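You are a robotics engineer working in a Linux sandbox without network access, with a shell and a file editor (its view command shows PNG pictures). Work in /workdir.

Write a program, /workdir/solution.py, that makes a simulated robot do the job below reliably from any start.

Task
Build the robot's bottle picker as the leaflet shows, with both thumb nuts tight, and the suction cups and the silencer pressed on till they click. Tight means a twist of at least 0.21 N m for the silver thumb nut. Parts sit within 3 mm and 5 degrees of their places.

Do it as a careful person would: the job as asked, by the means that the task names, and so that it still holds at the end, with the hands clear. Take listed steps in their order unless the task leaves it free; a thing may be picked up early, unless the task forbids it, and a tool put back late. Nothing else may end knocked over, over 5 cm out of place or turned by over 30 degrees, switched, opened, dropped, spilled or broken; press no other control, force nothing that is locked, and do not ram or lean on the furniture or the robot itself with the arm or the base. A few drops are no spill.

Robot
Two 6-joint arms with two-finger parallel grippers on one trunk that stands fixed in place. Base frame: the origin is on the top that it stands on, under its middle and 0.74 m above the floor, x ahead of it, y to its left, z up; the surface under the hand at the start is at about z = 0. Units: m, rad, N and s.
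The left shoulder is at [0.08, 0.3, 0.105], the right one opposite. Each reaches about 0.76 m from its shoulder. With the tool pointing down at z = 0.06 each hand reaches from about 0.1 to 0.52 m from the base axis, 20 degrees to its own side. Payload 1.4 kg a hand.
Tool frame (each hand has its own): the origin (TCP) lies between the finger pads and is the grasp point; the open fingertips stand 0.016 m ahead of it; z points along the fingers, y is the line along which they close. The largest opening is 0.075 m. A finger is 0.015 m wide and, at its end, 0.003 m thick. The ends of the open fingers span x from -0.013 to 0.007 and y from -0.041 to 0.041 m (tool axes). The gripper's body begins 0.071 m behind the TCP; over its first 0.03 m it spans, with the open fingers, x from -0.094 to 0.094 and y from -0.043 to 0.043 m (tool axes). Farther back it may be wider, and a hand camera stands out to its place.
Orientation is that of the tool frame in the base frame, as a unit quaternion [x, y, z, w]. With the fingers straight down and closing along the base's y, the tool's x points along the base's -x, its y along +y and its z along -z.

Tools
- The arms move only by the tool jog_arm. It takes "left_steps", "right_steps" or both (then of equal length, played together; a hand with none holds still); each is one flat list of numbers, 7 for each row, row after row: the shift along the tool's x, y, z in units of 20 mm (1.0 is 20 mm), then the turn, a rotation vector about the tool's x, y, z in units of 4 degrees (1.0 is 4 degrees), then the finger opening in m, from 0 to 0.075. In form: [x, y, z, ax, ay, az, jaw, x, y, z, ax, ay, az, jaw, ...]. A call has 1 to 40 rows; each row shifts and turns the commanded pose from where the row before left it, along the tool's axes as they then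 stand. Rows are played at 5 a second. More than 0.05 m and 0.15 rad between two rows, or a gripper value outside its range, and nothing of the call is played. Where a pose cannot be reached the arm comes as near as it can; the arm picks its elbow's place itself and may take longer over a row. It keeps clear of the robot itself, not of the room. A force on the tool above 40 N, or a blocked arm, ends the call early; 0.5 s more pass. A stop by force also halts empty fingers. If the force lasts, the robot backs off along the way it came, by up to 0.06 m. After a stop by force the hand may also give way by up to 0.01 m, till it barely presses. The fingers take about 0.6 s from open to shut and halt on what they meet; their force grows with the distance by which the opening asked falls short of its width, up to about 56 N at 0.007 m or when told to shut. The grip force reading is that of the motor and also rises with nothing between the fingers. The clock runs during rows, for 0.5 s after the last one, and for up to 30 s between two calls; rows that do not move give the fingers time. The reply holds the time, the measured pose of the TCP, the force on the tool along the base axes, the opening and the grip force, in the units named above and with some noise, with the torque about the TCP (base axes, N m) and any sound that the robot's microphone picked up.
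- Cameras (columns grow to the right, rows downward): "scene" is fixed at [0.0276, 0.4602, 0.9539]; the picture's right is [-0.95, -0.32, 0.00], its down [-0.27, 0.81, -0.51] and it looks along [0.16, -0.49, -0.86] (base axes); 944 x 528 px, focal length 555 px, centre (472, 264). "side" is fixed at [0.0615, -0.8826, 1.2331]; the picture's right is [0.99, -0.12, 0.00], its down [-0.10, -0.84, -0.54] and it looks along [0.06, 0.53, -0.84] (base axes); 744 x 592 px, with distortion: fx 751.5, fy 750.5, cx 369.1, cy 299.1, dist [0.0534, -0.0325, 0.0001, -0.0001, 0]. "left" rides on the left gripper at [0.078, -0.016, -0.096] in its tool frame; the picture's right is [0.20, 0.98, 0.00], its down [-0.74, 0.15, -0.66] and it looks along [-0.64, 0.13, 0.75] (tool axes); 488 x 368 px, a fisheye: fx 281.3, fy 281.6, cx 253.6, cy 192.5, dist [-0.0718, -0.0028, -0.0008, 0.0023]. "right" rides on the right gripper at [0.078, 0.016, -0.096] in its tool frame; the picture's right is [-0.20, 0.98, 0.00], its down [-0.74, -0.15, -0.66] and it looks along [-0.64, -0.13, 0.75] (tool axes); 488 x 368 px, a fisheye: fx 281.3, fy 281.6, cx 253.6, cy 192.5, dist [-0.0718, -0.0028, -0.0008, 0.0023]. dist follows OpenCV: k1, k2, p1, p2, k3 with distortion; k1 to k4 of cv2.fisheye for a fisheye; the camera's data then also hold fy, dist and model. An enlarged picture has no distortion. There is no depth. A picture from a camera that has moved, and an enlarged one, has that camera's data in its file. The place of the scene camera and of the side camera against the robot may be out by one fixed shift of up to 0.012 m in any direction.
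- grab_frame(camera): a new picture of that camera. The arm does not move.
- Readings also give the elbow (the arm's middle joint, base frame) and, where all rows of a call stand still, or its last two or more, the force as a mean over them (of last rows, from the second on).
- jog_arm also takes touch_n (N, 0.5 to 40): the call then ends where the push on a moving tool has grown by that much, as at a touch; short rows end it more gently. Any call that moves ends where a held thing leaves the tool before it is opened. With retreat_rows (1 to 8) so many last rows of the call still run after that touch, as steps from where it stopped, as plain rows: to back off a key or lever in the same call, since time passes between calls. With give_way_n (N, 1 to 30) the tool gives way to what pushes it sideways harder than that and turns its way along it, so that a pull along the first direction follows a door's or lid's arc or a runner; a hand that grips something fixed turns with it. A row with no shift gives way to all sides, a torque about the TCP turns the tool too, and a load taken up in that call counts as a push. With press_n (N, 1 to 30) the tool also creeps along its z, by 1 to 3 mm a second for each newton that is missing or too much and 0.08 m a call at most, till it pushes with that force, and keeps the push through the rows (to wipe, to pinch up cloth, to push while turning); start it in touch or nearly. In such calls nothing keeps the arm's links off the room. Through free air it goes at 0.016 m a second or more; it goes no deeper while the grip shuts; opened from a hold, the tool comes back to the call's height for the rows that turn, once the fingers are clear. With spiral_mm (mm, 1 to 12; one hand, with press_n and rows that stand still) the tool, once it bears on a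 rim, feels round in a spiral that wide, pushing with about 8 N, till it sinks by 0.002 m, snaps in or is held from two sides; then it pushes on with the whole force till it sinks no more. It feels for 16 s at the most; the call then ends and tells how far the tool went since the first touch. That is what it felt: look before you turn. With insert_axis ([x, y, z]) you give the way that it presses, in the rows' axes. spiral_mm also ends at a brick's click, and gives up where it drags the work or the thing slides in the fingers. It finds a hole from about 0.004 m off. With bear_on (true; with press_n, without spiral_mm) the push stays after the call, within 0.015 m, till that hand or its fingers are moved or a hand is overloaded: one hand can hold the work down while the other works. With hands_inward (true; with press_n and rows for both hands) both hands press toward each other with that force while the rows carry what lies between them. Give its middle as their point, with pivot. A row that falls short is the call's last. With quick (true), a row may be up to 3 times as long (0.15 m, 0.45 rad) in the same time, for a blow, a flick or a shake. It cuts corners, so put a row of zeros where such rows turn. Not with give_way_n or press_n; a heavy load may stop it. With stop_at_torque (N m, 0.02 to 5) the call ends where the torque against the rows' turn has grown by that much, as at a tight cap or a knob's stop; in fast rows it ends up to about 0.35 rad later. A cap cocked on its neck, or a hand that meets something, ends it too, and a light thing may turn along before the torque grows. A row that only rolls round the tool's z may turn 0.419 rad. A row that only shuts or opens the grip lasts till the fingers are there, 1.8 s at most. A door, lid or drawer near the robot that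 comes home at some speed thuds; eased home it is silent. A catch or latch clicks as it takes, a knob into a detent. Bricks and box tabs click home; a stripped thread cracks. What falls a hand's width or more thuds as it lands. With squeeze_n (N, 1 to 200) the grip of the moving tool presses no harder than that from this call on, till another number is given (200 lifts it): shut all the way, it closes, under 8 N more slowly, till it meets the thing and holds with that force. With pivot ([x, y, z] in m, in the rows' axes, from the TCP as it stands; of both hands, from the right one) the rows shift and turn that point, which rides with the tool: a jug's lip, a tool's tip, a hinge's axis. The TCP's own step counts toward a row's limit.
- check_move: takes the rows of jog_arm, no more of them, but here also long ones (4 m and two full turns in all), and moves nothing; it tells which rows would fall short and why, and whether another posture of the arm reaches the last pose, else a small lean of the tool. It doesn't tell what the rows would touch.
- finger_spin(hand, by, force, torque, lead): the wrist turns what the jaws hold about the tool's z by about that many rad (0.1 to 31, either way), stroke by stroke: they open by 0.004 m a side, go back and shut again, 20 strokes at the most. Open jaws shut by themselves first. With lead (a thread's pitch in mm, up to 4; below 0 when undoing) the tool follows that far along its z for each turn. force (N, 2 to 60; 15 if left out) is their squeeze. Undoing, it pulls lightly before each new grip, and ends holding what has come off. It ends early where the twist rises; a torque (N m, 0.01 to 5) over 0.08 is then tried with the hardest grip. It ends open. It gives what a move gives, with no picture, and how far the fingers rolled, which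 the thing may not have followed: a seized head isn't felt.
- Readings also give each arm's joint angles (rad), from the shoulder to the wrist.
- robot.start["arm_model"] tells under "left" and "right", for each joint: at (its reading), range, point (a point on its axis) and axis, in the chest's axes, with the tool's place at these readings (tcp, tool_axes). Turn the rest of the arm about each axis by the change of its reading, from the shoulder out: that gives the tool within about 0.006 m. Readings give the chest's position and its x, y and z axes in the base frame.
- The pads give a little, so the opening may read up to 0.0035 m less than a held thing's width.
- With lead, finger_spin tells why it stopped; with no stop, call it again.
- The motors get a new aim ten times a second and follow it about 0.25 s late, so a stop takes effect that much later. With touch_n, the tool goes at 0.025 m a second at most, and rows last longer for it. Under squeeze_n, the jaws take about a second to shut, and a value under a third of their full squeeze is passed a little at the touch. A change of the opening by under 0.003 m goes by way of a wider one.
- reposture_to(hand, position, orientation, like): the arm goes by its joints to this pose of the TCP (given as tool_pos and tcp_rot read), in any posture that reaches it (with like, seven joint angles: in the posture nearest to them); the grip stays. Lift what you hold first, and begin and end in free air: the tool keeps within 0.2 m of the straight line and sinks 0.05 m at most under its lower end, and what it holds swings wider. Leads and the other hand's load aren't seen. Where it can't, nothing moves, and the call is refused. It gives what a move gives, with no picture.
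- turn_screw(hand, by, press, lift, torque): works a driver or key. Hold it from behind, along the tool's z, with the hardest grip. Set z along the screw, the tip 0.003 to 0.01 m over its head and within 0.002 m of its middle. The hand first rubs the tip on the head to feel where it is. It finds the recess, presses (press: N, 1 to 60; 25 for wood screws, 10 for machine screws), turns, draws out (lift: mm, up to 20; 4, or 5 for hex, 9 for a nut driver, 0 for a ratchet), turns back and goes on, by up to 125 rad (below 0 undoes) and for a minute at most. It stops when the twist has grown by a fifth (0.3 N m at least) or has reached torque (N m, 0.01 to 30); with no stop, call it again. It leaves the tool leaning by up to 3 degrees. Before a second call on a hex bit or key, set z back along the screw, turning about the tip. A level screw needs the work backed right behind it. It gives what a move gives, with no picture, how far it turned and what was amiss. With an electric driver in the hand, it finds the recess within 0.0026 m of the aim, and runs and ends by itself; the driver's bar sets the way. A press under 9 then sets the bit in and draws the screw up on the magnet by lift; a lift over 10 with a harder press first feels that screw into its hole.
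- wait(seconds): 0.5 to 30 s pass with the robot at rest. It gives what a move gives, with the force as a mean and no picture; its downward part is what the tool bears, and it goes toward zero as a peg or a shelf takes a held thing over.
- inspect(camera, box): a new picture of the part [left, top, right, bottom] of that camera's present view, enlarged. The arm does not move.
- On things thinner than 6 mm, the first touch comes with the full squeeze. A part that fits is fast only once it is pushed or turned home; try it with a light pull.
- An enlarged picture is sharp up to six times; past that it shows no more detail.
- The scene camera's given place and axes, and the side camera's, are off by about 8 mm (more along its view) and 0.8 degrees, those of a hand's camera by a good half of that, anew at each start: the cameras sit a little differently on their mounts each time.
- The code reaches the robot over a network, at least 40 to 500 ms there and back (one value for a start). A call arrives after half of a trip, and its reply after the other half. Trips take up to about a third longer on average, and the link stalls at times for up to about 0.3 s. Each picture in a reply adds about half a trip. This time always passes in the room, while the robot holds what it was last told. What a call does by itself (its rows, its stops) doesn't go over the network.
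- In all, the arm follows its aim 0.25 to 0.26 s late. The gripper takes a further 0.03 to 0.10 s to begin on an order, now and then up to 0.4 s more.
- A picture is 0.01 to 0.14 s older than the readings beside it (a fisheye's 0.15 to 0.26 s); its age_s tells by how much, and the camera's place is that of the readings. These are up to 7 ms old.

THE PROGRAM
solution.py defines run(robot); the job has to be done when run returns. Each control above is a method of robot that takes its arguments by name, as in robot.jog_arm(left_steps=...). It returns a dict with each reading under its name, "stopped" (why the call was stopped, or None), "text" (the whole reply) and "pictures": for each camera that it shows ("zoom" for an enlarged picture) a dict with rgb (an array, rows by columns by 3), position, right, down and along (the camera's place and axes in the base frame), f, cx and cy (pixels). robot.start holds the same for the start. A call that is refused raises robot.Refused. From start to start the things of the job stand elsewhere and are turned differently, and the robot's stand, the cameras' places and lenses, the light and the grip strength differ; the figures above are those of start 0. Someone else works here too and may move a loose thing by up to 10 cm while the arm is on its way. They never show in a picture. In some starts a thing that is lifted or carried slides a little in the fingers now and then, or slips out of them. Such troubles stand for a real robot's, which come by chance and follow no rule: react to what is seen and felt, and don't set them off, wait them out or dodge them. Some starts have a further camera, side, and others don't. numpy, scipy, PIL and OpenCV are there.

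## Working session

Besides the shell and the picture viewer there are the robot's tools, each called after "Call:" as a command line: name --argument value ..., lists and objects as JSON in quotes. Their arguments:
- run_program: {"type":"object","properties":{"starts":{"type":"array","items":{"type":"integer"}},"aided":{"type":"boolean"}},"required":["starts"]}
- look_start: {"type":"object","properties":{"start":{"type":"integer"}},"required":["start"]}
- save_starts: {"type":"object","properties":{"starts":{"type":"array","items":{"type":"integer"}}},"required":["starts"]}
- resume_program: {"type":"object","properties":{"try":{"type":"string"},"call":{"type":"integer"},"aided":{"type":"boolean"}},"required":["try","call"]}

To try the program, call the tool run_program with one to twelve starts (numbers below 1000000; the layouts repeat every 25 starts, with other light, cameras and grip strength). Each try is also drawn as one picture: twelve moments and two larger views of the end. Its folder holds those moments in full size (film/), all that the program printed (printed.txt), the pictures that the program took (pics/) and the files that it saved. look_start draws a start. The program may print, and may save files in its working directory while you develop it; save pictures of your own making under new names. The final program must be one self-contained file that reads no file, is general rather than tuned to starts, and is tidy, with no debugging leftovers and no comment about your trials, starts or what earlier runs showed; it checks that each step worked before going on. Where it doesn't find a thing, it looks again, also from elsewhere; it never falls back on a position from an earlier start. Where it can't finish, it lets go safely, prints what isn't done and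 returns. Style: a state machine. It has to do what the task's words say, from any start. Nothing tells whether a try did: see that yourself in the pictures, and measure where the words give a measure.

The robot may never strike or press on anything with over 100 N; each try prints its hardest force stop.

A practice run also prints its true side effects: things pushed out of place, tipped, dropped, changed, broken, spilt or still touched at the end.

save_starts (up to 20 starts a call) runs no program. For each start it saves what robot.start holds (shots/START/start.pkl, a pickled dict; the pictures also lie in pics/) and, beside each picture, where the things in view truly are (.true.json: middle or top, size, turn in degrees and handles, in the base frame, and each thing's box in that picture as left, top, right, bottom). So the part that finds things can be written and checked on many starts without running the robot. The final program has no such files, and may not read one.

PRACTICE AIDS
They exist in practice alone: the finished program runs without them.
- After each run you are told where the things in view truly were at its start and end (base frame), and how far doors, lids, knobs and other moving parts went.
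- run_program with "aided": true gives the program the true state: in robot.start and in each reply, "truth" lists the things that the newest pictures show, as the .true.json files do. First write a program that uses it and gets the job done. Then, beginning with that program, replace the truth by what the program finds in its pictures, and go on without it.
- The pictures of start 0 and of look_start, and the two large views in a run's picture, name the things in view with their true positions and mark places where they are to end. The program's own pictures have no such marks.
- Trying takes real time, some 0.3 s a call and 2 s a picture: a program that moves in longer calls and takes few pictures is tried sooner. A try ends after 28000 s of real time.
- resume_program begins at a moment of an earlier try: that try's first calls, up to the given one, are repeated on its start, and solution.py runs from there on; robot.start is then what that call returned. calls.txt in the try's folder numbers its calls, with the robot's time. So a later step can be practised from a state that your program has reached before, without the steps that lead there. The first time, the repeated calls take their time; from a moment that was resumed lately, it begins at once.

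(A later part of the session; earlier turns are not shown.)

```bash
cd /workdir && wc -l src/*.py && cat src/a_base.py src/b_shapes.py
```

```text
  187 src/a_base.py
  213 src/b_shapes.py
  340 src/c_vision.py
  318 src/d_hand.py
  350 src/e_world.py
  161 src/f_plan.py
  395 src/g_job.py
 1964 total
"""Builds the bottle picker: stems, keeper plate, thumb nuts, silencer, suction cups.

Lengths are in metres unless a table is scaled by MM. Poses are 4x4 matrices in the cell frame: its
origin lies on the table under the middle of the manifold bar, x points to the leaflet, z up.
"""
import contextlib
import itertools
from collections import namedtuple

import cv2
import numpy as np
from scipy.optimize import least_squares
from scipy.spatial import ConvexHull
from scipy.spatial.transform import Rotation

MM = 1e-3
DEG = np.pi / 180
UP = np.array([0.0, 0.0, 1.0])


# ------------------------------------------------------------------------------------------ geometry

def rot_x(a):
    c, s = np.cos(a), np.sin(a)
    return np.array([[1, 0, 0], [0, c, -s], [0, s, c]])


def rot_y(a):
    c, s = np.cos(a), np.sin(a)
    return np.array([[c, 0, s], [0, 1, 0], [-s, 0, c]])


def rot_z(a):
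    c, s = np.cos(a), np.sin(a)
    return np.array([[c, -s, 0], [s, c, 0], [0, 0, 1]])


def rot_exp(vector):
    return cv2.Rodrigues(np.asarray(vector, float))[0]


def rot_log(matrix):
    return Rotation.from_matrix(matrix[:3, :3]).as_rotvec()


def norm(v):
    return np.linalg.norm(v, axis=-1)


def unit(v):
    return v / (norm(v)[..., None] + 1e-12)


def angle_between(a, b):
    return np.arctan2(norm(np.cross(a, b)), np.dot(a, b))


def swing(a, b):
    """The smallest rotation that takes direction a to direction b."""
    axis = np.cross(a, b)
    if norm(axis) < 1e-9:
        axis = np.cross(a, [0.6, 0.8, 0.0])
    return rot_exp(unit(axis) * angle_between(a, b))


def pose(rotation=np.eye(3), position=(0, 0, 0)):
    T = np.eye(4)
    T[:3, :3], T[:3, 3] = rotation, position
    return T


def shift(x=0.0, y=0.0, z=0.0):
    return pose(position=(x, y, z))


def twist(x):
    """Pose from a rotation vector followed by a shift."""
    return pose(rot_exp(x[:3]), x[3:6])


def untwist(T):
    return np.r_[rot_log(T), T[:3, 3]]


def inverse(T):
    return pose(T[:3, :3].T, -T[:3, :3].T @ T[:3, 3])


def apply(T, points):
    return np.asarray(points) @ T[:3, :3].T + T[:3, 3]


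def turned(T, rotation, about=None):
    """T rotated in the outer frame about a point, by default its own origin."""
    about = T[:3, 3] if about is None else about
    return pose(rotation, about - rotation @ about) @ T


def levelled(T):
    """T set upright on the table."""
    return pose(swing(T[:3, 2], UP) @ T[:3, :3], T[:3, 3] * (1, 1, 0))


def blend(A, B, t):
    turn = rot_log(A[:3, :3].T @ B[:3, :3])
    return pose(A[:3, :3] @ rot_exp(turn * t), A[:3, 3] + t * (B[:3, 3] - A[:3, 3]))


def level_grid(xs, ys, spacing, z=0.0):
    return np.stack(np.meshgrid(np.arange(*xs, spacing), np.arange(*ys, spacing), z), -1).reshape(-1, 3)


class Solid:
    """A convex body, used for lines of sight and for clearances."""

    def __init__(self, corners, planes=None):
        self.corners = np.asarray(corners, float)
        if planes is None:
            planes = np.unique(ConvexHull(self.corners).equations.round(7), axis=0)
        self.planes = planes
        self.centre, self.low, self.high = self.corners.mean(0), self.corners.min(0), self.corners.max(0)
        self.radius = norm(self.corners - self.centre).max()

    def at(self, T):
        normals = self.planes[:, :3] @ T[:3, :3].T
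        return Solid(apply(T, self.corners), np.c_[normals, self.planes[:, 3] - normals @ T[:3, 3]])

    def distance(self, points):
        return (points @ self.planes[:, :3].T + self.planes[:, 3]).max(-1)

    def top(self, spacing, inset=0.0):
        """A grid of points on the top of its bounding box."""
        return level_grid(*zip(self.low[:2] + inset, self.high[:2] - inset), spacing, self.high[2])

    def hides(self, points, eye):
        outside = points @ self.planes[:, :3].T + self.planes[:, 3]
        rate = (eye - points) @ self.planes[:, :3].T + 1e-12
        crossing = -outside / rate
        enter = np.where(rate < 0, crossing, 0).max(-1)
        leave = np.where(rate > 0, crossing, 1).min(-1)
        return leave > np.maximum(enter, 0) + 1e-4


def box(xs, ys, zs):
    return Solid(np.array(list(itertools.product(xs, ys, zs))) * MM)


def rims(a, b, radius):
    """Points round both ends of a cylinder."""
    a, b = np.asarray(a, float), np.asarray(b, float)
    turns = np.arange(12) * np.pi / 6
    ring = radius * np.c_[np.cos(turns), np.sin(turns), 0 * turns] @ swing(UP, b - a).T
    return np.vstack([a + ring, b + ring])


def rod(a, b, radius):
    return Solid(rims(a, b, radius))


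def lattice(xs, ys, zs, spacing):
    """Points on the faces of a box given in mm."""
    axes = [np.linspace(a, b, int((b - a) / spacing) + 2) for a, b in (xs, ys, zs)]
    points = np.array(list(itertools.product(*axes)))
    return points[((points == points.min(0)) | (points == points.max(0))).any(1)] * MM


def hidden(points, eye, solids):
    """Which points the solids hide from the eye."""
    out = np.zeros(len(points), bool)
    if len(points):
        rays = unit(points - eye)
        for solid in solids:
            to = solid.centre - eye
            near = to @ to - np.maximum(rays @ to, 0) ** 2 < solid.radius ** 2
            if near.any():
                out[near] |= solid.hides(points[near], eye)
    return out


def clearance(points, solids):
    """The distance, up to 0.03, from points to the nearest solid."""
    gap, bounds = 0.03, np.maximum([solid.low for solid in solids] - points.max(0),
                                   points.min(0) - [solid.high for solid in solids]).max(1)
    for k in np.argsort(bounds):
        if bounds[k] < max(gap, 0):
            gap = min(gap, solids[k].distance(points).min())
    return gap
# ------------------------------------------------------------------------- shapes of parts and fixture
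# An edge table has one row per sample: point (3), tangent (3), colour (3). The colour weights give a
# channel that is higher to the left of the tangent; zeros mean that any change of colour counts.

ANY = np.zeros(3)
LIGHT = np.ones(3) / 3
DARK = -LIGHT
YELLOW = np.array([0.6, 0.4, -1.0])


def ring_edge(centre, radius, count, colour=ANY):
    a = np.arange(count) * 2 * np.pi / count
    points = (np.array(centre) + radius * np.c_[np.cos(a), np.sin(a), 0 * a]) * MM
    return np.c_[points, -np.sin(a), np.cos(a), 0 * a, np.tile(colour, (count, 1))]


def line_edge(a, b, count, colour=ANY):
    a, b = np.array(a) * MM, np.array(b) * MM
    t = (np.arange(count)[:, None] + 1) / (count + 1)
    return np.c_[a + t * (b - a), np.tile(np.r_[unit(b - a), colour], (count, 1))]


def border_edge(xs, ys, z, colour, spacing=9):
    corners = np.array([(xs[0], ys[0], z), (xs[1], ys[0], z), (xs[1], ys[1], z), (xs[0], ys[1], z)], float)
    return np.vstack([line_edge(a, b, int(norm(b - a) / spacing), colour)
                      for a, b in zip(corners, np.roll(corners, -1, 0))])


def far_side(border, eye):
    """The part of a top face's border that stands against the background."""
    return border[(np.cross(border[:, 3:6], UP) * unit(eye - border[:, :3])).sum(1) < -0.02]


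def place_edges(T, edges):
    return np.c_[apply(T, edges[:, :3]), edges[:, 3:6] @ T[:3, :3].T, edges[:, 6:]]


# Where the pads meet a part: its width and height there, and how far that lies ahead of the TCP.
Grip = namedtuple("Grip", "width z ahead")


class Lathe:
    """A turned part. Its frame has the origin in its foot and z along its axis; tables are (r, z) in mm.

    It is taken by `grip` when it stands and by `low_grip` when it lies at one of its `tilts`.
    A picture has to match its edges by `least_match` to show it.
    """

    def __init__(self, name, outer, rings, hull, grip, low_grip, tilts, least_match, bore=()):
        self.name, self.tilts, self.least_match = name, np.array(tilts) * DEG, least_match
        self.outer, self.bore = np.array(outer) * MM, np.reshape(bore, (-1, 2)) * MM
        self.radius, self.height = self.outer.max(0)
        self.grip, self.low_grip = Grip(*np.array(grip) * MM), Grip(*np.array(low_grip) * MM)
        self.rings = np.vstack([ring_edge((0, 0, z), r, int(14 + 2.5 * r)) for r, z in rings])
        self.solids = [rod(UP * low * MM, UP * high * MM, r * MM) for r, low, high in hull]
        self.points = np.vstack([solid.corners[::2] for solid in self.solids])
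        self.flanks = np.array([(*(a + t * (b - a)), (b[0] - a[0]) / (b[1] - a[1]))
                                for a, b in zip(self.outer, self.outer[1:]) if b[1] - a[1] > 2.5 * MM
                                for t in np.linspace(0, 1, int(norm(b - a) / (2 * MM)) + 2)[1:-1]])

    def resting(self, rotation):
        """The height of its middle when it lies on the table, turned by a rotation."""
        r, z = self.outer.T
        return (r * np.hypot(*rotation[:2, 2]) - (z - self.height / 2) * rotation[2, 2]).max()

    def edges(self, eye):
        """Rims and silhouette as seen from a point given in the part's frame."""
        r, z, slope = self.flanks.T
        cosine = (r + slope * (eye[2] - z)) / (np.hypot(eye[0], eye[1]) + 1e-9)
        r, z, slope, cosine = (v[abs(cosine) < 0.9] for v in (r, z, slope, cosine))
        tables = [self.rings]
        for side in (-1, 1):
            a = np.arctan2(eye[1], eye[0]) + side * np.arccos(cosine)
            out = np.c_[np.cos(a), np.sin(a)]
            tables.append(np.c_[out * r[:, None], z, unit(np.c_[out * slope[:, None], 1 + 0 * z]),
                                np.zeros((len(z), 3))])
        edges = np.vstack(tables)
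        steps = np.linspace(0.6, 7.2, 30)[:, None] ** 2 * MM
        ray = edges[:, None, :3] + unit(eye - edges[:, None, :3]) * steps
        r, z = np.hypot(ray[..., 0], ray[..., 1]), ray[..., 2]
        inside = r < np.interp(z, self.outer[:, 1], self.outer[:, 0], left=0, right=0) - 0.1 * MM
        if len(self.bore):
            hollow = r < np.interp(z, self.bore[:, 1], self.bore[:, 0]) + 0.1 * MM
            within = (z > 0) & (z < self.height)
            inside = np.where(hollow[:, :1], ~hollow & within, inside)
        return edges[~inside.any(1)]


STEM = Lathe("cup stem",
             [(5.4, 0), (6, 1), (6, 13), (11, 13), (11, 17), (7, 17), (7, 44.2), (6.2, 45.2), (4, 45.2),
              (4, 52.3), (2.8, 54.3)],
             rings=[(5.4, 0), (6, 5), (6, 7), (11, 13), (11, 17), (7, 17), (6.2, 45.2), (4, 45.2),
                    (2.8, 54.3), (1.75, 54.3)],
             hull=[(6, 0, 13), (11, 13, 17), (7, 17, 45), (4, 45, 54.3)],
             grip=(14, 31, 6), low_grip=(22, 15, 7), tilts=(98, 68), least_match=0.48)
SILENCER = Lathe("silencer",
                 [(4.2, 0), (5, 1), (5, 11), (9.3, 11), (9.3, 17.2), (8.9, 17.2), (8.9, 48), (7.25, 50.8)],
                 rings=[(4.2, 0), (9.3, 11.2), (8.9, 17.3), (7.25, 50.8)],
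                 hull=[(5, 0, 11), (9.3, 11, 50.8)],
                 grip=(18, 30, 6), low_grip=(18, 19, 8), tilts=(90, 180), least_match=0.62)
NUT = Lathe("thumb nut", [(8, 0), (8, 5.6), (13.9, 5.6), (13.9, 15.4), (13.2, 16)],
            rings=[(8, 0), (5.15, 0), (13.8, 5.7), (13.2, 16), (5.15, 16)],
            hull=[(8, 0, 5.6), (14, 5.6, 16)],
            grip=(28, 11, 8), low_grip=(28, 9, 10), tilts=(42, 90, 180), least_match=0.6)
CUP = Lathe("suction cup", [(11, 0), (11, 10.3), (19.1, 15.1), (13.5, 19.4), (21.15, 26.7)],
            rings=[(11, 0), (4.4, 0), (19.1, 15.1), (21.15, 26.7), (10.55, 19.1), (4.4, 11.5)],
            hull=[(11, 0, 12), (21, 12, 26.7)],
            grip=(40, 19, 5), low_grip=(40, 17, 8), tilts=(62, 84, 180), least_match=0.6,
            bore=[(4.4, 0), (4.4, 11.5), (15.5, 15.1), (10.55, 19.1), (21.15, 26.7)])
SMALL_PARTS = {STEM: 6, NUT: 2, SILENCER: 1, CUP: 6}

HOLES = (-125, -75, -25, 25, 75, 125)
STUDS = (-175, 175)
PORT = 60
BAR_TOP = 45


class Plate:
    """The keeper plate. Its frame has the origin in the middle of its underside and y along it."""
    name, grip, height, least_match = "keeper plate", Grip(40 * MM, 4 * MM, 9.5 * MM), 8 * MM, 0.5
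    solids = [box((-19.7, 19.7), (-192.7, 192.7), (0, 7.7))]
    points = lattice((-20, 20), (-193, 193), (0, 8), 14)
    holes = np.vstack([ring_edge((0, y, 8), 7.7, 20, DARK) for y in HOLES]
                      + [ring_edge((0, y, 8), 4.6, 12, DARK) for y in STUDS])
    border = border_edge((-20, 20), (-193, 193), 8, LIGHT)

    def edges(self, eye):
        return np.vstack([self.holes, far_side(self.border, eye)])


class Card:
    """The leaflet on its stand. Its frame has the origin in the middle of its lower edge and y along it."""
    name, height = "leaflet", 0.0
    corners = np.array([(0, -210, 3), (149, -210, 265), (149, 210, 265), (0, 210, 3)])
    solids = [Solid(np.array([(x, y, z) for x, z in ((-3, 0), (149, 268), (192, 0)) for y in (-212, 212)]) * MM)]
    border = np.vstack([line_edge(a, b, 40, LIGHT) for a, b in zip(corners, np.roll(corners, -1, 0))])

    def edges(self, eye):
        return self.border


KEEPER, LEAFLET = Plate(), Card()
KEEPER_REST = shift(-105 * MM, 0, 12 * MM)
LEAFLET_REST = shift(165 * MM, 0, 0)

FIXTURE_RINGS = np.vstack(
    [ring_edge((0, y, BAR_TOP), 6.05, 20, DARK) for y in HOLES]
    + [ring_edge((PORT, 0, BAR_TOP), 12, 24, YELLOW), ring_edge((PORT, 0, BAR_TOP), 6.1, 12, -YELLOW)]
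    + [ring_edge((x, y, 18), 6.3, 12, DARK) for x in (-35, 15) for y in (270, 320, 370)])
FIXTURE_BORDERS = np.vstack([
    border_edge((-26, 26), (-194.7, 194.7), BAR_TOP, DARK), border_edge((26, 81.8), (-29.8, 29.8), BAR_TOP, DARK),
    border_edge((-54.8, 54.8), (-74.7, 74.7), 7.5, YELLOW), border_edge((-55, 35), (250, 390), 18, LIGHT),
    border_edge((-133, -97), (312, 348), 15, LIGHT)])
FIXTURE_BORDERS = FIXTURE_BORDERS[box((24, 28), (-32, 32), (40, 50)).distance(FIXTURE_BORDERS[:, :3]) > 0]
FIXTURE_DECKS = [box((-25.7, 25.7), (-194.4, 194.4), (18, 44.7)), box((0, 81.5), (-29.5, 29.5), (18, 44.7)),
                 box((-54.5, 54.5), (-74.4, 74.4), (0, 7.2)), box((-54.7, 34.7), (250.3, 389.7), (0, 17.7)),
                 box((-132.7, -97.3), (312.3, 347.7), (0, 14.7))]
FIXTURE_SOLIDS = (
    FIXTURE_DECKS
    + [rod(UP * 7 * MM, UP * 18 * MM, 41 * MM), box((-22, 2), (230, 410), (0, 4)), box((-127, -103), (292, 368), (0, 4))]
    + [box((-135, -75), (y - 6, y + 6), (0, 11.7)) for y in (-149, 149)]
    + [rod((0, y * MM, 45 * MM), (0, y * MM, top * MM), r * MM) for y in STUDS for r, top in ((9.5, 49), (4, 66))])
TABLE = box((-400, 395), (-700, 700), (-20, 0))


def fixture_edges(eye):
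    return np.vstack([FIXTURE_RINGS, far_side(FIXTURE_BORDERS, eye)])


# The gripper, in the tool frame. A finger's y counts from its pad; rows are (z, back x, front x, thickness).
FINGER = [(14, -5.5, 5.44, 2.82), (-13.5, -26, 5.69, 7.62), (-51, -62, 6.03, 23.17), (-71, -92, 6, 25)]
FINGER_SOLIDS = {side: [Solid(np.array([(x, side * y, z + 1) for z, back, front, thick in pair
                                        for x in (back - 1, front + 1) for y in (0.3, thick + 1)]) * MM)
                        for pair in zip(FINGER, FINGER[1:])] for side in (-1, 1)}
PALM = box((-92, 8), (-50, 50), (-95, -62))
BODY = [((-97, 10), (-48, 48), (-104, -69)), ((20, 100), (-36, 36), (-125, -76)), ((-85, 0), (-40, 40), (-200, -104))]
BODY_SOLIDS = [box(*spans) for spans in BODY]
BODY_POINTS = np.vstack([lattice(*spans, 20) for spans in BODY])


def gripper_solids(opening):
    return [PALM] + [s.at(shift(y=side * opening / 2)) for side in (-1, 1) for s in FINGER_SOLIDS[side]]


FIST = Solid(np.vstack([solid.corners for solid in gripper_solids(0.03)]) + 0.006 * UP)


def finger_points():
    z, back, front, thick = np.transpose(FINGER[::-1])
    return np.array([(x, y, level) for level in (16, 11, 6, 0, -7, -14, -22, -31, -41, -51, -61, -71)
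                     for x in np.linspace(np.interp(level, z, back), 6, 3 + (16 - level) // 11)
                     for y in (0, np.interp(level, z, thick))]) * MM


FINGER_POINTS = finger_points()


def fingers_points(opening):
    finger = FINGER_POINTS + (0, opening / 2, 0)
    return np.vstack([finger, finger * (1, -1, 1)])


def gripper_points(opening):
    return np.vstack([fingers_points(opening), BODY_POINTS])


def finger_edges(opening):
    """The outline of both fingers as the hand's own camera sees it."""
    tip, knee, root = (np.array([front, thick + opening / 2 / MM, z]) for z, _, front, thick in FINGER[:3])
    mirror = np.array([1, -1, 1])
    spans = [(tip - (0, 1.7, 0), tip, 3), (tip, knee, 14), (knee, (knee + root) / 2, 12)]
    return np.vstack([line_edge(b, a, n, DARK) for a, b, n in spans]
                     + [line_edge(a * mirror, b * mirror, n, DARK) for a, b, n in spans])
```

```bash
cd /workdir && cat src/c_vision.py
```

```text
# -------------------------------------------------------------------------------------------- vision

Fit = namedtuple("Fit", "x information count support")
Find = namedtuple("Find", "evidence match shape T")
SIGHT_RANGE = 0.42
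SPOT_HEIGHT = 0.014
UPRIGHT = np.cos(14 * DEG)


def sample(image, pixels):
    pixels = np.asarray(pixels, np.float32)
    values = cv2.remap(image, pixels.reshape(len(pixels), -1, 2), None, cv2.INTER_LINEAR,
                       borderMode=cv2.BORDER_REPLICATE)
    return values.reshape(pixels.shape[:-1] + image.shape[2:])


def pixel_grid(reach, step):
    line = np.arange(-int(reach / step), int(reach / step) + 1) * step
    return np.stack(np.meshgrid(line, line), -1).reshape(-1, 2).astype(np.float32)


class View:
    """A picture with its lens. `given` is the reported camera pose (base frame), `T` the estimated one."""

    def __init__(self, picture):
        self.rgb = picture["rgb"][..., :3]
        self.image = self.rgb.astype(np.float32)
        self.size = np.array(self.rgb.shape[1::-1])
        u, _, vt = np.linalg.svd(np.array([picture["right"], picture["down"], picture["along"]], float).T)
        self.given = self.T = pose(u @ vt, picture["position"])
        self.focal = np.array([picture["f"], picture.get("fy", picture["f"])], float)
        self.centre = np.array([picture["cx"], picture["cy"]]) - 0.5
        self.fisheye = picture.get("model") == "fisheye"
        k = np.zeros(5) if picture.get("dist") is None else np.array(picture["dist"], float)
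        self.warp = np.r_[k[3::-1], 1] if self.fisheye else np.r_[k[[4, 1, 0]], 1]
        self.fields = {}

    @property
    def eye(self):
        return self.T[:3, 3]

    def lens(self, points):
        """Pixels of points in the camera frame."""
        off = np.hypot(points[..., 0], points[..., 1]) + 1e-12
        r = np.arctan2(off, points[..., 2])
        if not self.fisheye:
            r = np.tan(np.minimum(r, 1.5))
        scale = r * np.polyval(self.warp, np.minimum(r * r, 1.5)) / off
        return points[..., :2] * scale[..., None] * self.focal + self.centre

    def pixels(self, points):
        return self.lens(apply(inverse(self.T), points))

    def rays(self, pixels):
        m = (np.asarray(pixels, float) - self.centre) / self.focal
        r = bent = norm(m)
        for _ in range(6):
            r = bent / np.polyval(self.warp, np.minimum(r * r, 1.5))
        a = (r if self.fisheye else np.arctan(r))[..., None]
        return np.concatenate([unit(m) * np.sin(a), np.cos(a)], -1) @ self.T[:3, :3].T

    def on_plane(self, pixels, z):
        rays = self.rays(pixels)
        return self.eye + rays * (z - self.eye[2]) / np.minimum(rays[..., 2:], -1e-3)

    def inside(self, pixels, border=3):
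        ok = ((pixels > border) & (pixels < self.size - 1 - border)).all(-1)
        return ok & (norm(pixels - self.centre) < 0.94 * self.focal[0]) if self.fisheye else ok

    def scale(self, point):
        """Pixels per metre at a point."""
        across = unit(np.cross(point - self.eye, self.T[:3, 1])) * MM
        return norm(self.pixels(point + across) - self.pixels(point)) / MM

    def trace(self, C, edges):
        """Pixels and left-hand normals of edges whose frame has the pose C in the camera."""
        pixels = self.lens(apply(C, edges[:, :3]))
        along = unit(self.lens(apply(C, edges[:, :3] + 1e-5 * edges[:, 3:6])) - pixels)
        return pixels, along[:, ::-1] * (1, -1)

    def field(self, blur):
        """Edge direction as a doubled angle; its length nears 1 where an edge stands out of the grain."""
        if blur not in self.fields:
            smooth = cv2.GaussianBlur(np.sqrt(self.image + 8), (0, 0), blur)
            gx, gy = cv2.Scharr(smooth, -1, 1, 0), cv2.Scharr(smooth, -1, 0, 1)
            xx, yy, xy = (gx * gx).sum(-1), (gy * gy).sum(-1), (gx * gy).sum(-1)
            floor = max(12 * np.percentile((xx + yy)[::3, ::3], 35), 3 / blur ** 2)
            self.fields[blur] = np.dstack([xx - yy, 2 * xy]) / (xx + yy + np.float32(floor))[..., None]
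        return self.fields[blur]

    def slide(self, C, edges, offsets, blur):
        """How well the edges match the picture at each pixel offset, from -1 to 1; all directions count alike."""
        pixels, normals = self.trace(C, edges)
        ok = self.inside(pixels)
        if ok.sum() < 8:
            return np.zeros(len(offsets))
        rarity = ((normals[ok] @ normals[ok].T) ** 16).sum(1) ** -0.8
        nx, ny = (normals[ok].T * np.sqrt(rarity / rarity.mean())).astype(np.float32)
        found = sample(self.field(blur), pixels[ok, None].astype(np.float32) + offsets)
        return ((nx * nx - ny * ny) @ found[..., 0] + 2 * nx * ny @ found[..., 1]) / (ok.sum() + 5)

    def find_edges(self, pixels, normals, colours, reach):
        """Offsets along the normals to the picture's edges, and which of them were found."""
        steps = np.arange(-reach - 1.5, reach + 1.6, 0.5)
        line = pixels[:, None] + steps[:, None] * normals[:, None]
        along = normals[:, None, ::-1] * (1, -1)
        profile = sum(sample(self.image, line + k * along) for k in (-1, 0, 1)) / 3
        change, steps = profile[:, 4:] - profile[:, :-4], steps[2:-2]
        strength = np.where(colours.any(1)[:, None], (change * colours[:, None]).sum(-1), norm(change) / 1.7)
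        before, peak, after = strength[:, :-2], strength[:, 1:-1], strength[:, 2:]
        merit = np.sqrt(np.maximum(peak, 0)) * np.exp(-0.5 * (steps[1:-1] / reach) ** 2)
        merit *= (peak >= before) & (peak >= after) & (peak > 3.5)
        rows, best = np.arange(len(pixels)), merit.argmax(1)
        a, b, c = before[rows, best], peak[rows, best], after[rows, best]
        return steps[best + 1] + 0.25 * (a - c) / np.minimum(a - 2 * b + c, -1e-6), merit[rows, best] > 0

    def fit(self, edges_at, pose_at, sigma, reaches, start=None):
        """Fits parameters with zero-mean priors so that a model's edges lie on the picture's.

        pose_at(x) is the model's pose in the camera and edges_at(x) its visible edges.
        """
        sigma = np.asarray(sigma, float)
        x = np.zeros(len(sigma)) if start is None else np.array(start, float)
        result = Fit(x, np.zeros((len(x), len(x))), 0, 0.0)
        for reach in reaches:
            edges = edges_at(x)
            pixels, normals = self.trace(pose_at(x), edges)
            ok = self.inside(pixels)
            if ok.sum() < 8:
                break
            edges, pixels, normals = edges[ok], pixels[ok], normals[ok]
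            offsets, found = self.find_edges(pixels, normals, edges[:, 6:], reach)
            slopes = np.array([((self.lens(apply(pose_at(x + 1e-5 * e), edges[:, :3])) - pixels) * normals).sum(1)
                               for e in np.eye(len(x))]).T / 1e-5
            step = np.zeros(len(x))
            for width in np.geomspace(reach / 2, max(reach / 6, 0.4), 5):
                weight = found / (1 + ((offsets - slopes @ step) / width) ** 2) / max(width, 0.6) ** 2
                information = slopes.T @ (slopes * weight[:, None])
                step = np.linalg.solve(information + np.diag(sigma ** -2),
                                       slopes.T @ (weight * offsets) - x / sigma ** 2)
            x = x + step
            agree = found & (abs(offsets - slopes @ step) < 0.8)
            result = Fit(x, information, int(agree.sum()), float(agree.mean()))
        return result


def seen_edges(shape, T, eye, solids):
    """A part's edges, in its own frame, that neither it nor the solids hide."""
    edges = shape.edges(apply(inverse(T), eye))
    return edges[~hidden(apply(T, edges[:, :3]), eye, solids)]


def peaks(scores, places, apart, count):
    """Indices of the best scores whose places lie apart from each other."""
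    scores, found = np.array(scores, float), []
    while len(found) < count and np.isfinite(scores).any():
        found.append(int(scores.argmax()))
        scores[norm(places - places[found[-1]]) < apart] = -np.inf
    return found


def locate_camera(view, landmarks, turn, move):
    """Corrects view.T, uncertain by about `turn` and `move`, on landmarks(eye). Returns the fit."""
    guess, starts, reaches = view.T, [np.zeros(6)], (3, 2, 2)
    edges = landmarks(view.eye)
    edges = edges[view.inside(view.pixels(edges[:, :3]))]
    if len(edges) < 20:
        return Fit(starts[0], np.zeros((6, 6)), 0, 0.0)
    distance = np.median(norm(edges[:, :3] - view.eye))
    doubt = 2.5 * view.focal[0] * np.hypot(turn, move / distance)
    if doubt > 3:
        offsets = pixel_grid(min(doubt, 80), 2)
        rolls = np.arange(-round(turn / 0.015), round(turn / 0.015) + 1) * 0.03
        zooms = np.arange(-round(move / distance / 0.03), round(move / distance / 0.03) + 1) * 0.04 * distance
        trials = [twist([0, 0, roll, 0, 0, zoom]) for roll in rolls for zoom in zooms]
        scores = np.array([view.slide(inverse(guess @ trial), edges[::1 + len(edges) // 250], offsets, 2.0)
                           for trial in trials])
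        starts = [untwist(trials[scores[:, k].argmax()] @ twist([*(offsets[k] / view.focal)[::-1] * (1, -1), 0, 0, 0, 0]))
                  for k in peaks(scores.max(0), offsets, 14, min(len(rolls), 8))]
        reaches = (10, 8, 6, 4, 3, 2, 2)[0 if len(rolls) > 1 else 2:]
    fit = max((view.fit(lambda x: landmarks(apply(guess, x[3:])), lambda x: inverse(guess @ twist(x)),
                        [turn] * 3 + [move] * 3, reaches, start) for start in starts),
              key=lambda fit: fit.count * fit.support)
    view.T = guess @ twist(fit.x)
    return fit


def scan(view, edges_from, places, yaws):
    """The likeliest poses, among level ones, of a large thing that shows edges_from(eye)."""
    trials = []
    for yaw in yaws:
        scores = []
        for strip in np.array_split(places, 9):
            T = pose(rot_z(yaw), strip.mean(0))
            edges = edges_from(apply(inverse(T), view.eye))
            edges = place_edges(T, edges[::1 + len(edges) // 200])
            nx, ny = view.trace(inverse(view.T), edges)[1].T
            pixels = view.pixels(edges[:, None, :3] + strip - T[:3, 3])
            found = sample(view.field(1.8), pixels) * view.inside(pixels)[..., None]
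            scores.extend(((nx * nx - ny * ny) @ found[..., 0] + 2 * nx * ny @ found[..., 1]) / len(edges))
        trials += [(scores[k], yaw, k) for k in peaks(scores, places, 0.02, 4)]
    return [pose(rot_z(yaw), places[k]) for _, yaw, k in sorted(trials)[-6:]]


def find_cell(view, landmarks):
    """Looks for the fixture all over the table in a fixed camera's picture. Sets view.T; returns the fit."""
    view.T, results = view.given, []
    for cell in scan(view, landmarks, level_grid((0.15, 0.55), (-0.45, 0.45), 0.005), np.arange(-20, 21, 4) * DEG):
        guess = inverse(cell) @ view.given
        fit = view.fit(lambda x: landmarks(guess[:3, 3]), lambda x: inverse(guess @ twist(x)),
                       [0.015] * 3 + [0.02] * 3, (5, 4, 3, 2, 2))
        results.append((fit, guess @ twist(fit.x)))
    fit, view.T = max(results, key=lambda result: result[0].count)
    return fit


def find_large(view, shape, near, reach):
    """Looks for the leaflet or the keeper plate round a pose. Returns its pose and the fit."""
    x, y, z = near[:3, 3]
    places = level_grid((x - reach, x + reach), (y - reach, y + reach), 0.005, z)
    return max((locate_part(view, shape, T, (0.003, 0.01, 0.03, 0.02, 0.02, 0.002), [], 0.01)
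                for T in scan(view, shape.edges, places, rot_log(near)[2] + np.arange(-24, 25, 3) * DEG)),
               key=lambda result: result[1].count)


def locate_part(view, shape, guess, sigma, solids, search=0.0, axes=np.eye(3)):
    """Fits a part's pose. sigma is its uncertainty as a twist about its middle, along the given axes.

    With a search it is first slid over the picture by up to that many metres. Returns the pose and the fit.
    """
    middle = pose(axes, apply(guess, UP * shape.height / 2))
    camera, scale, body = inverse(view.T), view.scale(middle[:3, 3]), inverse(middle) @ guess

    def pose_at(x):
        return middle @ twist(x) @ body

    def edges_at(x):
        return seen_edges(shape, pose_at(x), view.eye, solids)

    start = np.zeros(6)
    if search:
        loose = np.array(sigma[3:])
        for reach, step, blur in ((search * scale, max(2, search * scale / 30), 2.0), (5, 1, 1.2)):
            offsets = pixel_grid(reach, step)
            offset = offsets[view.slide(camera @ pose_at(start), edges_at(start), offsets, blur).argmax()]
            goal = view.pixels(apply(middle, start[3:])) + offset
            for _ in range(3):
                here = view.pixels(apply(middle, start[3:]))
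                slopes = (view.pixels(apply(middle, start[3:] + MM * np.eye(3))) - here).T / MM
                start[3:] += loose * (np.linalg.pinv(slopes * loose) @ (goal - here))
    fit = view.fit(edges_at, lambda x: camera @ pose_at(x), sigma,
                   [max(2, k * scale * MM) for k in (1.2, 0.8, 0.5, 0.3, 0.3)], start)
    return pose_at(fit.x), fit


def match(view, shape, T, solids, visible=0.3):
    """How well a part at a pose explains the picture: near 1 if it is there, near 0 on the bare table.

    At least the share `visible` of its edges has to be in sight.
    """
    edges = seen_edges(shape, T, view.eye, solids)
    if len(edges) < visible * len(seen_edges(shape, T, view.eye, [])):
        return 0.0
    red, green, _ = sample(view.image, view.pixels(apply(T, 0.8 * edges[:, :3] + 0.1 * UP * shape.height))).T
    if (np.mean(red > 1.6 * green) > 0.35) != (shape is CUP):
        return 0.0
    blur = round(float(np.clip(view.scale(T[:3, 3]) * 0.35 * MM, 0.7, 1.6)), 1)
    return float(view.slide(inverse(view.T) @ T, edges, pixel_grid(0, 1), blur)[0])


def spot(view, solids, decks, marks, least):
    """Points over the decks where something stands out that is no solid and no landmark, the plainest first."""
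    columns, rows = (np.arange(1.5, size, 4) for size in view.size)
    pixels = np.stack(np.meshgrid(columns, rows), -1).reshape(-1, 2)
    strong, spots = (norm(view.field(1.0)) > 0.85).astype(np.uint8), []
    for pixel in view.pixels(marks[:, :3]):
        cv2.circle(strong, pixel.round().astype(int).tolist(), 3, 0, -1)
    for deck in decks:
        ground, places = view.on_plane(pixels, deck.high[2] + MM), deck.top(0.008) + SPOT_HEIGHT * UP
        places = places[view.inside(view.pixels(places), 8) & (norm(places - view.eye) < SIGHT_RANGE)]
        if not len(places):
            continue
        bare = view.inside(pixels) & (deck.distance(ground - 3 * MM * UP) < 0)
        bare[bare] = ~hidden(ground[bare], view.eye, solids)
        bare = cv2.resize(bare.reshape(len(rows), -1).astype(np.uint8), view.rgb.shape[1::-1])
        edge = cv2.erode(bare, np.ones((11, 11), np.uint8)) * strong
        sums = cv2.integral(np.dstack([edge, view.field(1.0) * edge[..., None]])).astype(np.float32)
        centres, half = view.pixels(places) + 0.5, 0.018 * view.focal[0] / norm(places - view.eye)[:, None]
        around = sum(a * b * sample(sums, centres + half * (a, b)) for a in (-1, 1) for b in (-1, 1))
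        around /= (2 * half) ** 1.5
        curved = around[:, 0] - norm(around[:, 1:])
        spots += [(curved[k], np.average(places, 0, around[:, 0] ** 2 * (norm(places - places[k]) < 0.03)))
                  for k in peaks(curved, places, 0.04, 20) if curved[k] > least]
    return [point for _, point in sorted(spots, key=lambda spot: -spot[0])]


def identify(view, point, solids, floor, reach):
    """Which small part most likely stands or lies near a point, on or about a floor, and how."""
    pixel, camera, scale = view.pixels(point), inverse(view.T), view.scale(point)
    blur = max(1, round(scale * 0.7 * MM))
    offsets, best = pixel_grid(reach * scale, 1.2 * blur), Find(0.0, 0.0, None, None)

    def better(shape, guess, handicap=0.0):
        T = refine(view, shape, guess, solids)
        score, middle = match(view, shape, T, solids, 0.55), apply(T, UP * shape.height / 2)
        evidence = (score - handicap - 0.25) * len(seen_edges(shape, T, view.eye, solids)) ** 0.5
        possible = middle[2] > shape.resting(T) - 5 * MM and all(solid.distance(middle) > 0 for solid in solids)
        return Find(evidence, score, shape, T) if possible and evidence > best.evidence else best

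    for standing in (True, False):
        for shape in SMALL_PARTS:
            trials, foot = [], shift(z=-shape.height / 2)
            for tilt in [0] if standing else shape.tilts:
                for yaw in np.arange(0, 360 if 0 < tilt < 3 else 1, 6 if shape.height > 0.04 else 15) * DEG:
                    rotation = rot_z(yaw) @ rot_y(tilt)
                    height = floor + shape.resting(rotation)
                    T = pose(rotation, view.on_plane(pixel, height)) @ foot
                    scores = view.slide(camera @ T, seen_edges(shape, T, view.eye, [])[::2], offsets, blur)
                    trials += [(scores[k], pose(rotation, view.on_plane(pixel + offsets[k], height)) @ foot)
                               for k in peaks(scores, offsets, 4 * blur, 3 if standing else 1)]
            for _, T in sorted(trials, key=lambda trial: -trial[0])[:5]:
                best = better(shape, T, 0.0 if standing else 0.05)
        if best.match > 0.65:
            break
    if best.shape and (floor > 4 * MM or clearance(apply(best.T, best.shape.points), solids) < 4 * MM):
        T, ray = best.T, view.eye - apply(best.T, UP * best.shape.height / 2)
        for rise in (-0.013, -0.006, 0.006, 0.012, 0.018):
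            best = better(best.shape, shift(*ray * rise / ray[2]) @ T, 0.04 if T[2, 2] > UPRIGHT else 0.09)
    dbg("identify", point / MM, best.shape and (best.shape.name, round(best.match, 2), apply(best.T, UP * best.shape.height / 2) / MM, int(angle_between(best.T[:3, 2], UP) / DEG)))
    keep("part", T=view.T, P=best.T, shape=best.shape and best.shape.name, score=best.match, kind="identify", point=point, floor=floor, reach=reach)
    return best


def refine(view, shape, T, solids):
    """The pose of a part at rest, from a close guess."""
    if T[2, 2] > UPRIGHT:
        return locate_part(view, shape, T, (0.02, 0.02, 1e-4, 0.02, 0.02, 0.002), solids)[0]
    for _ in range(2):
        T = locate_part(view, shape, T, (0.12, 0.12, 0.12, 0.02, 0.02, 0.003), solids)[0]
    return T
```

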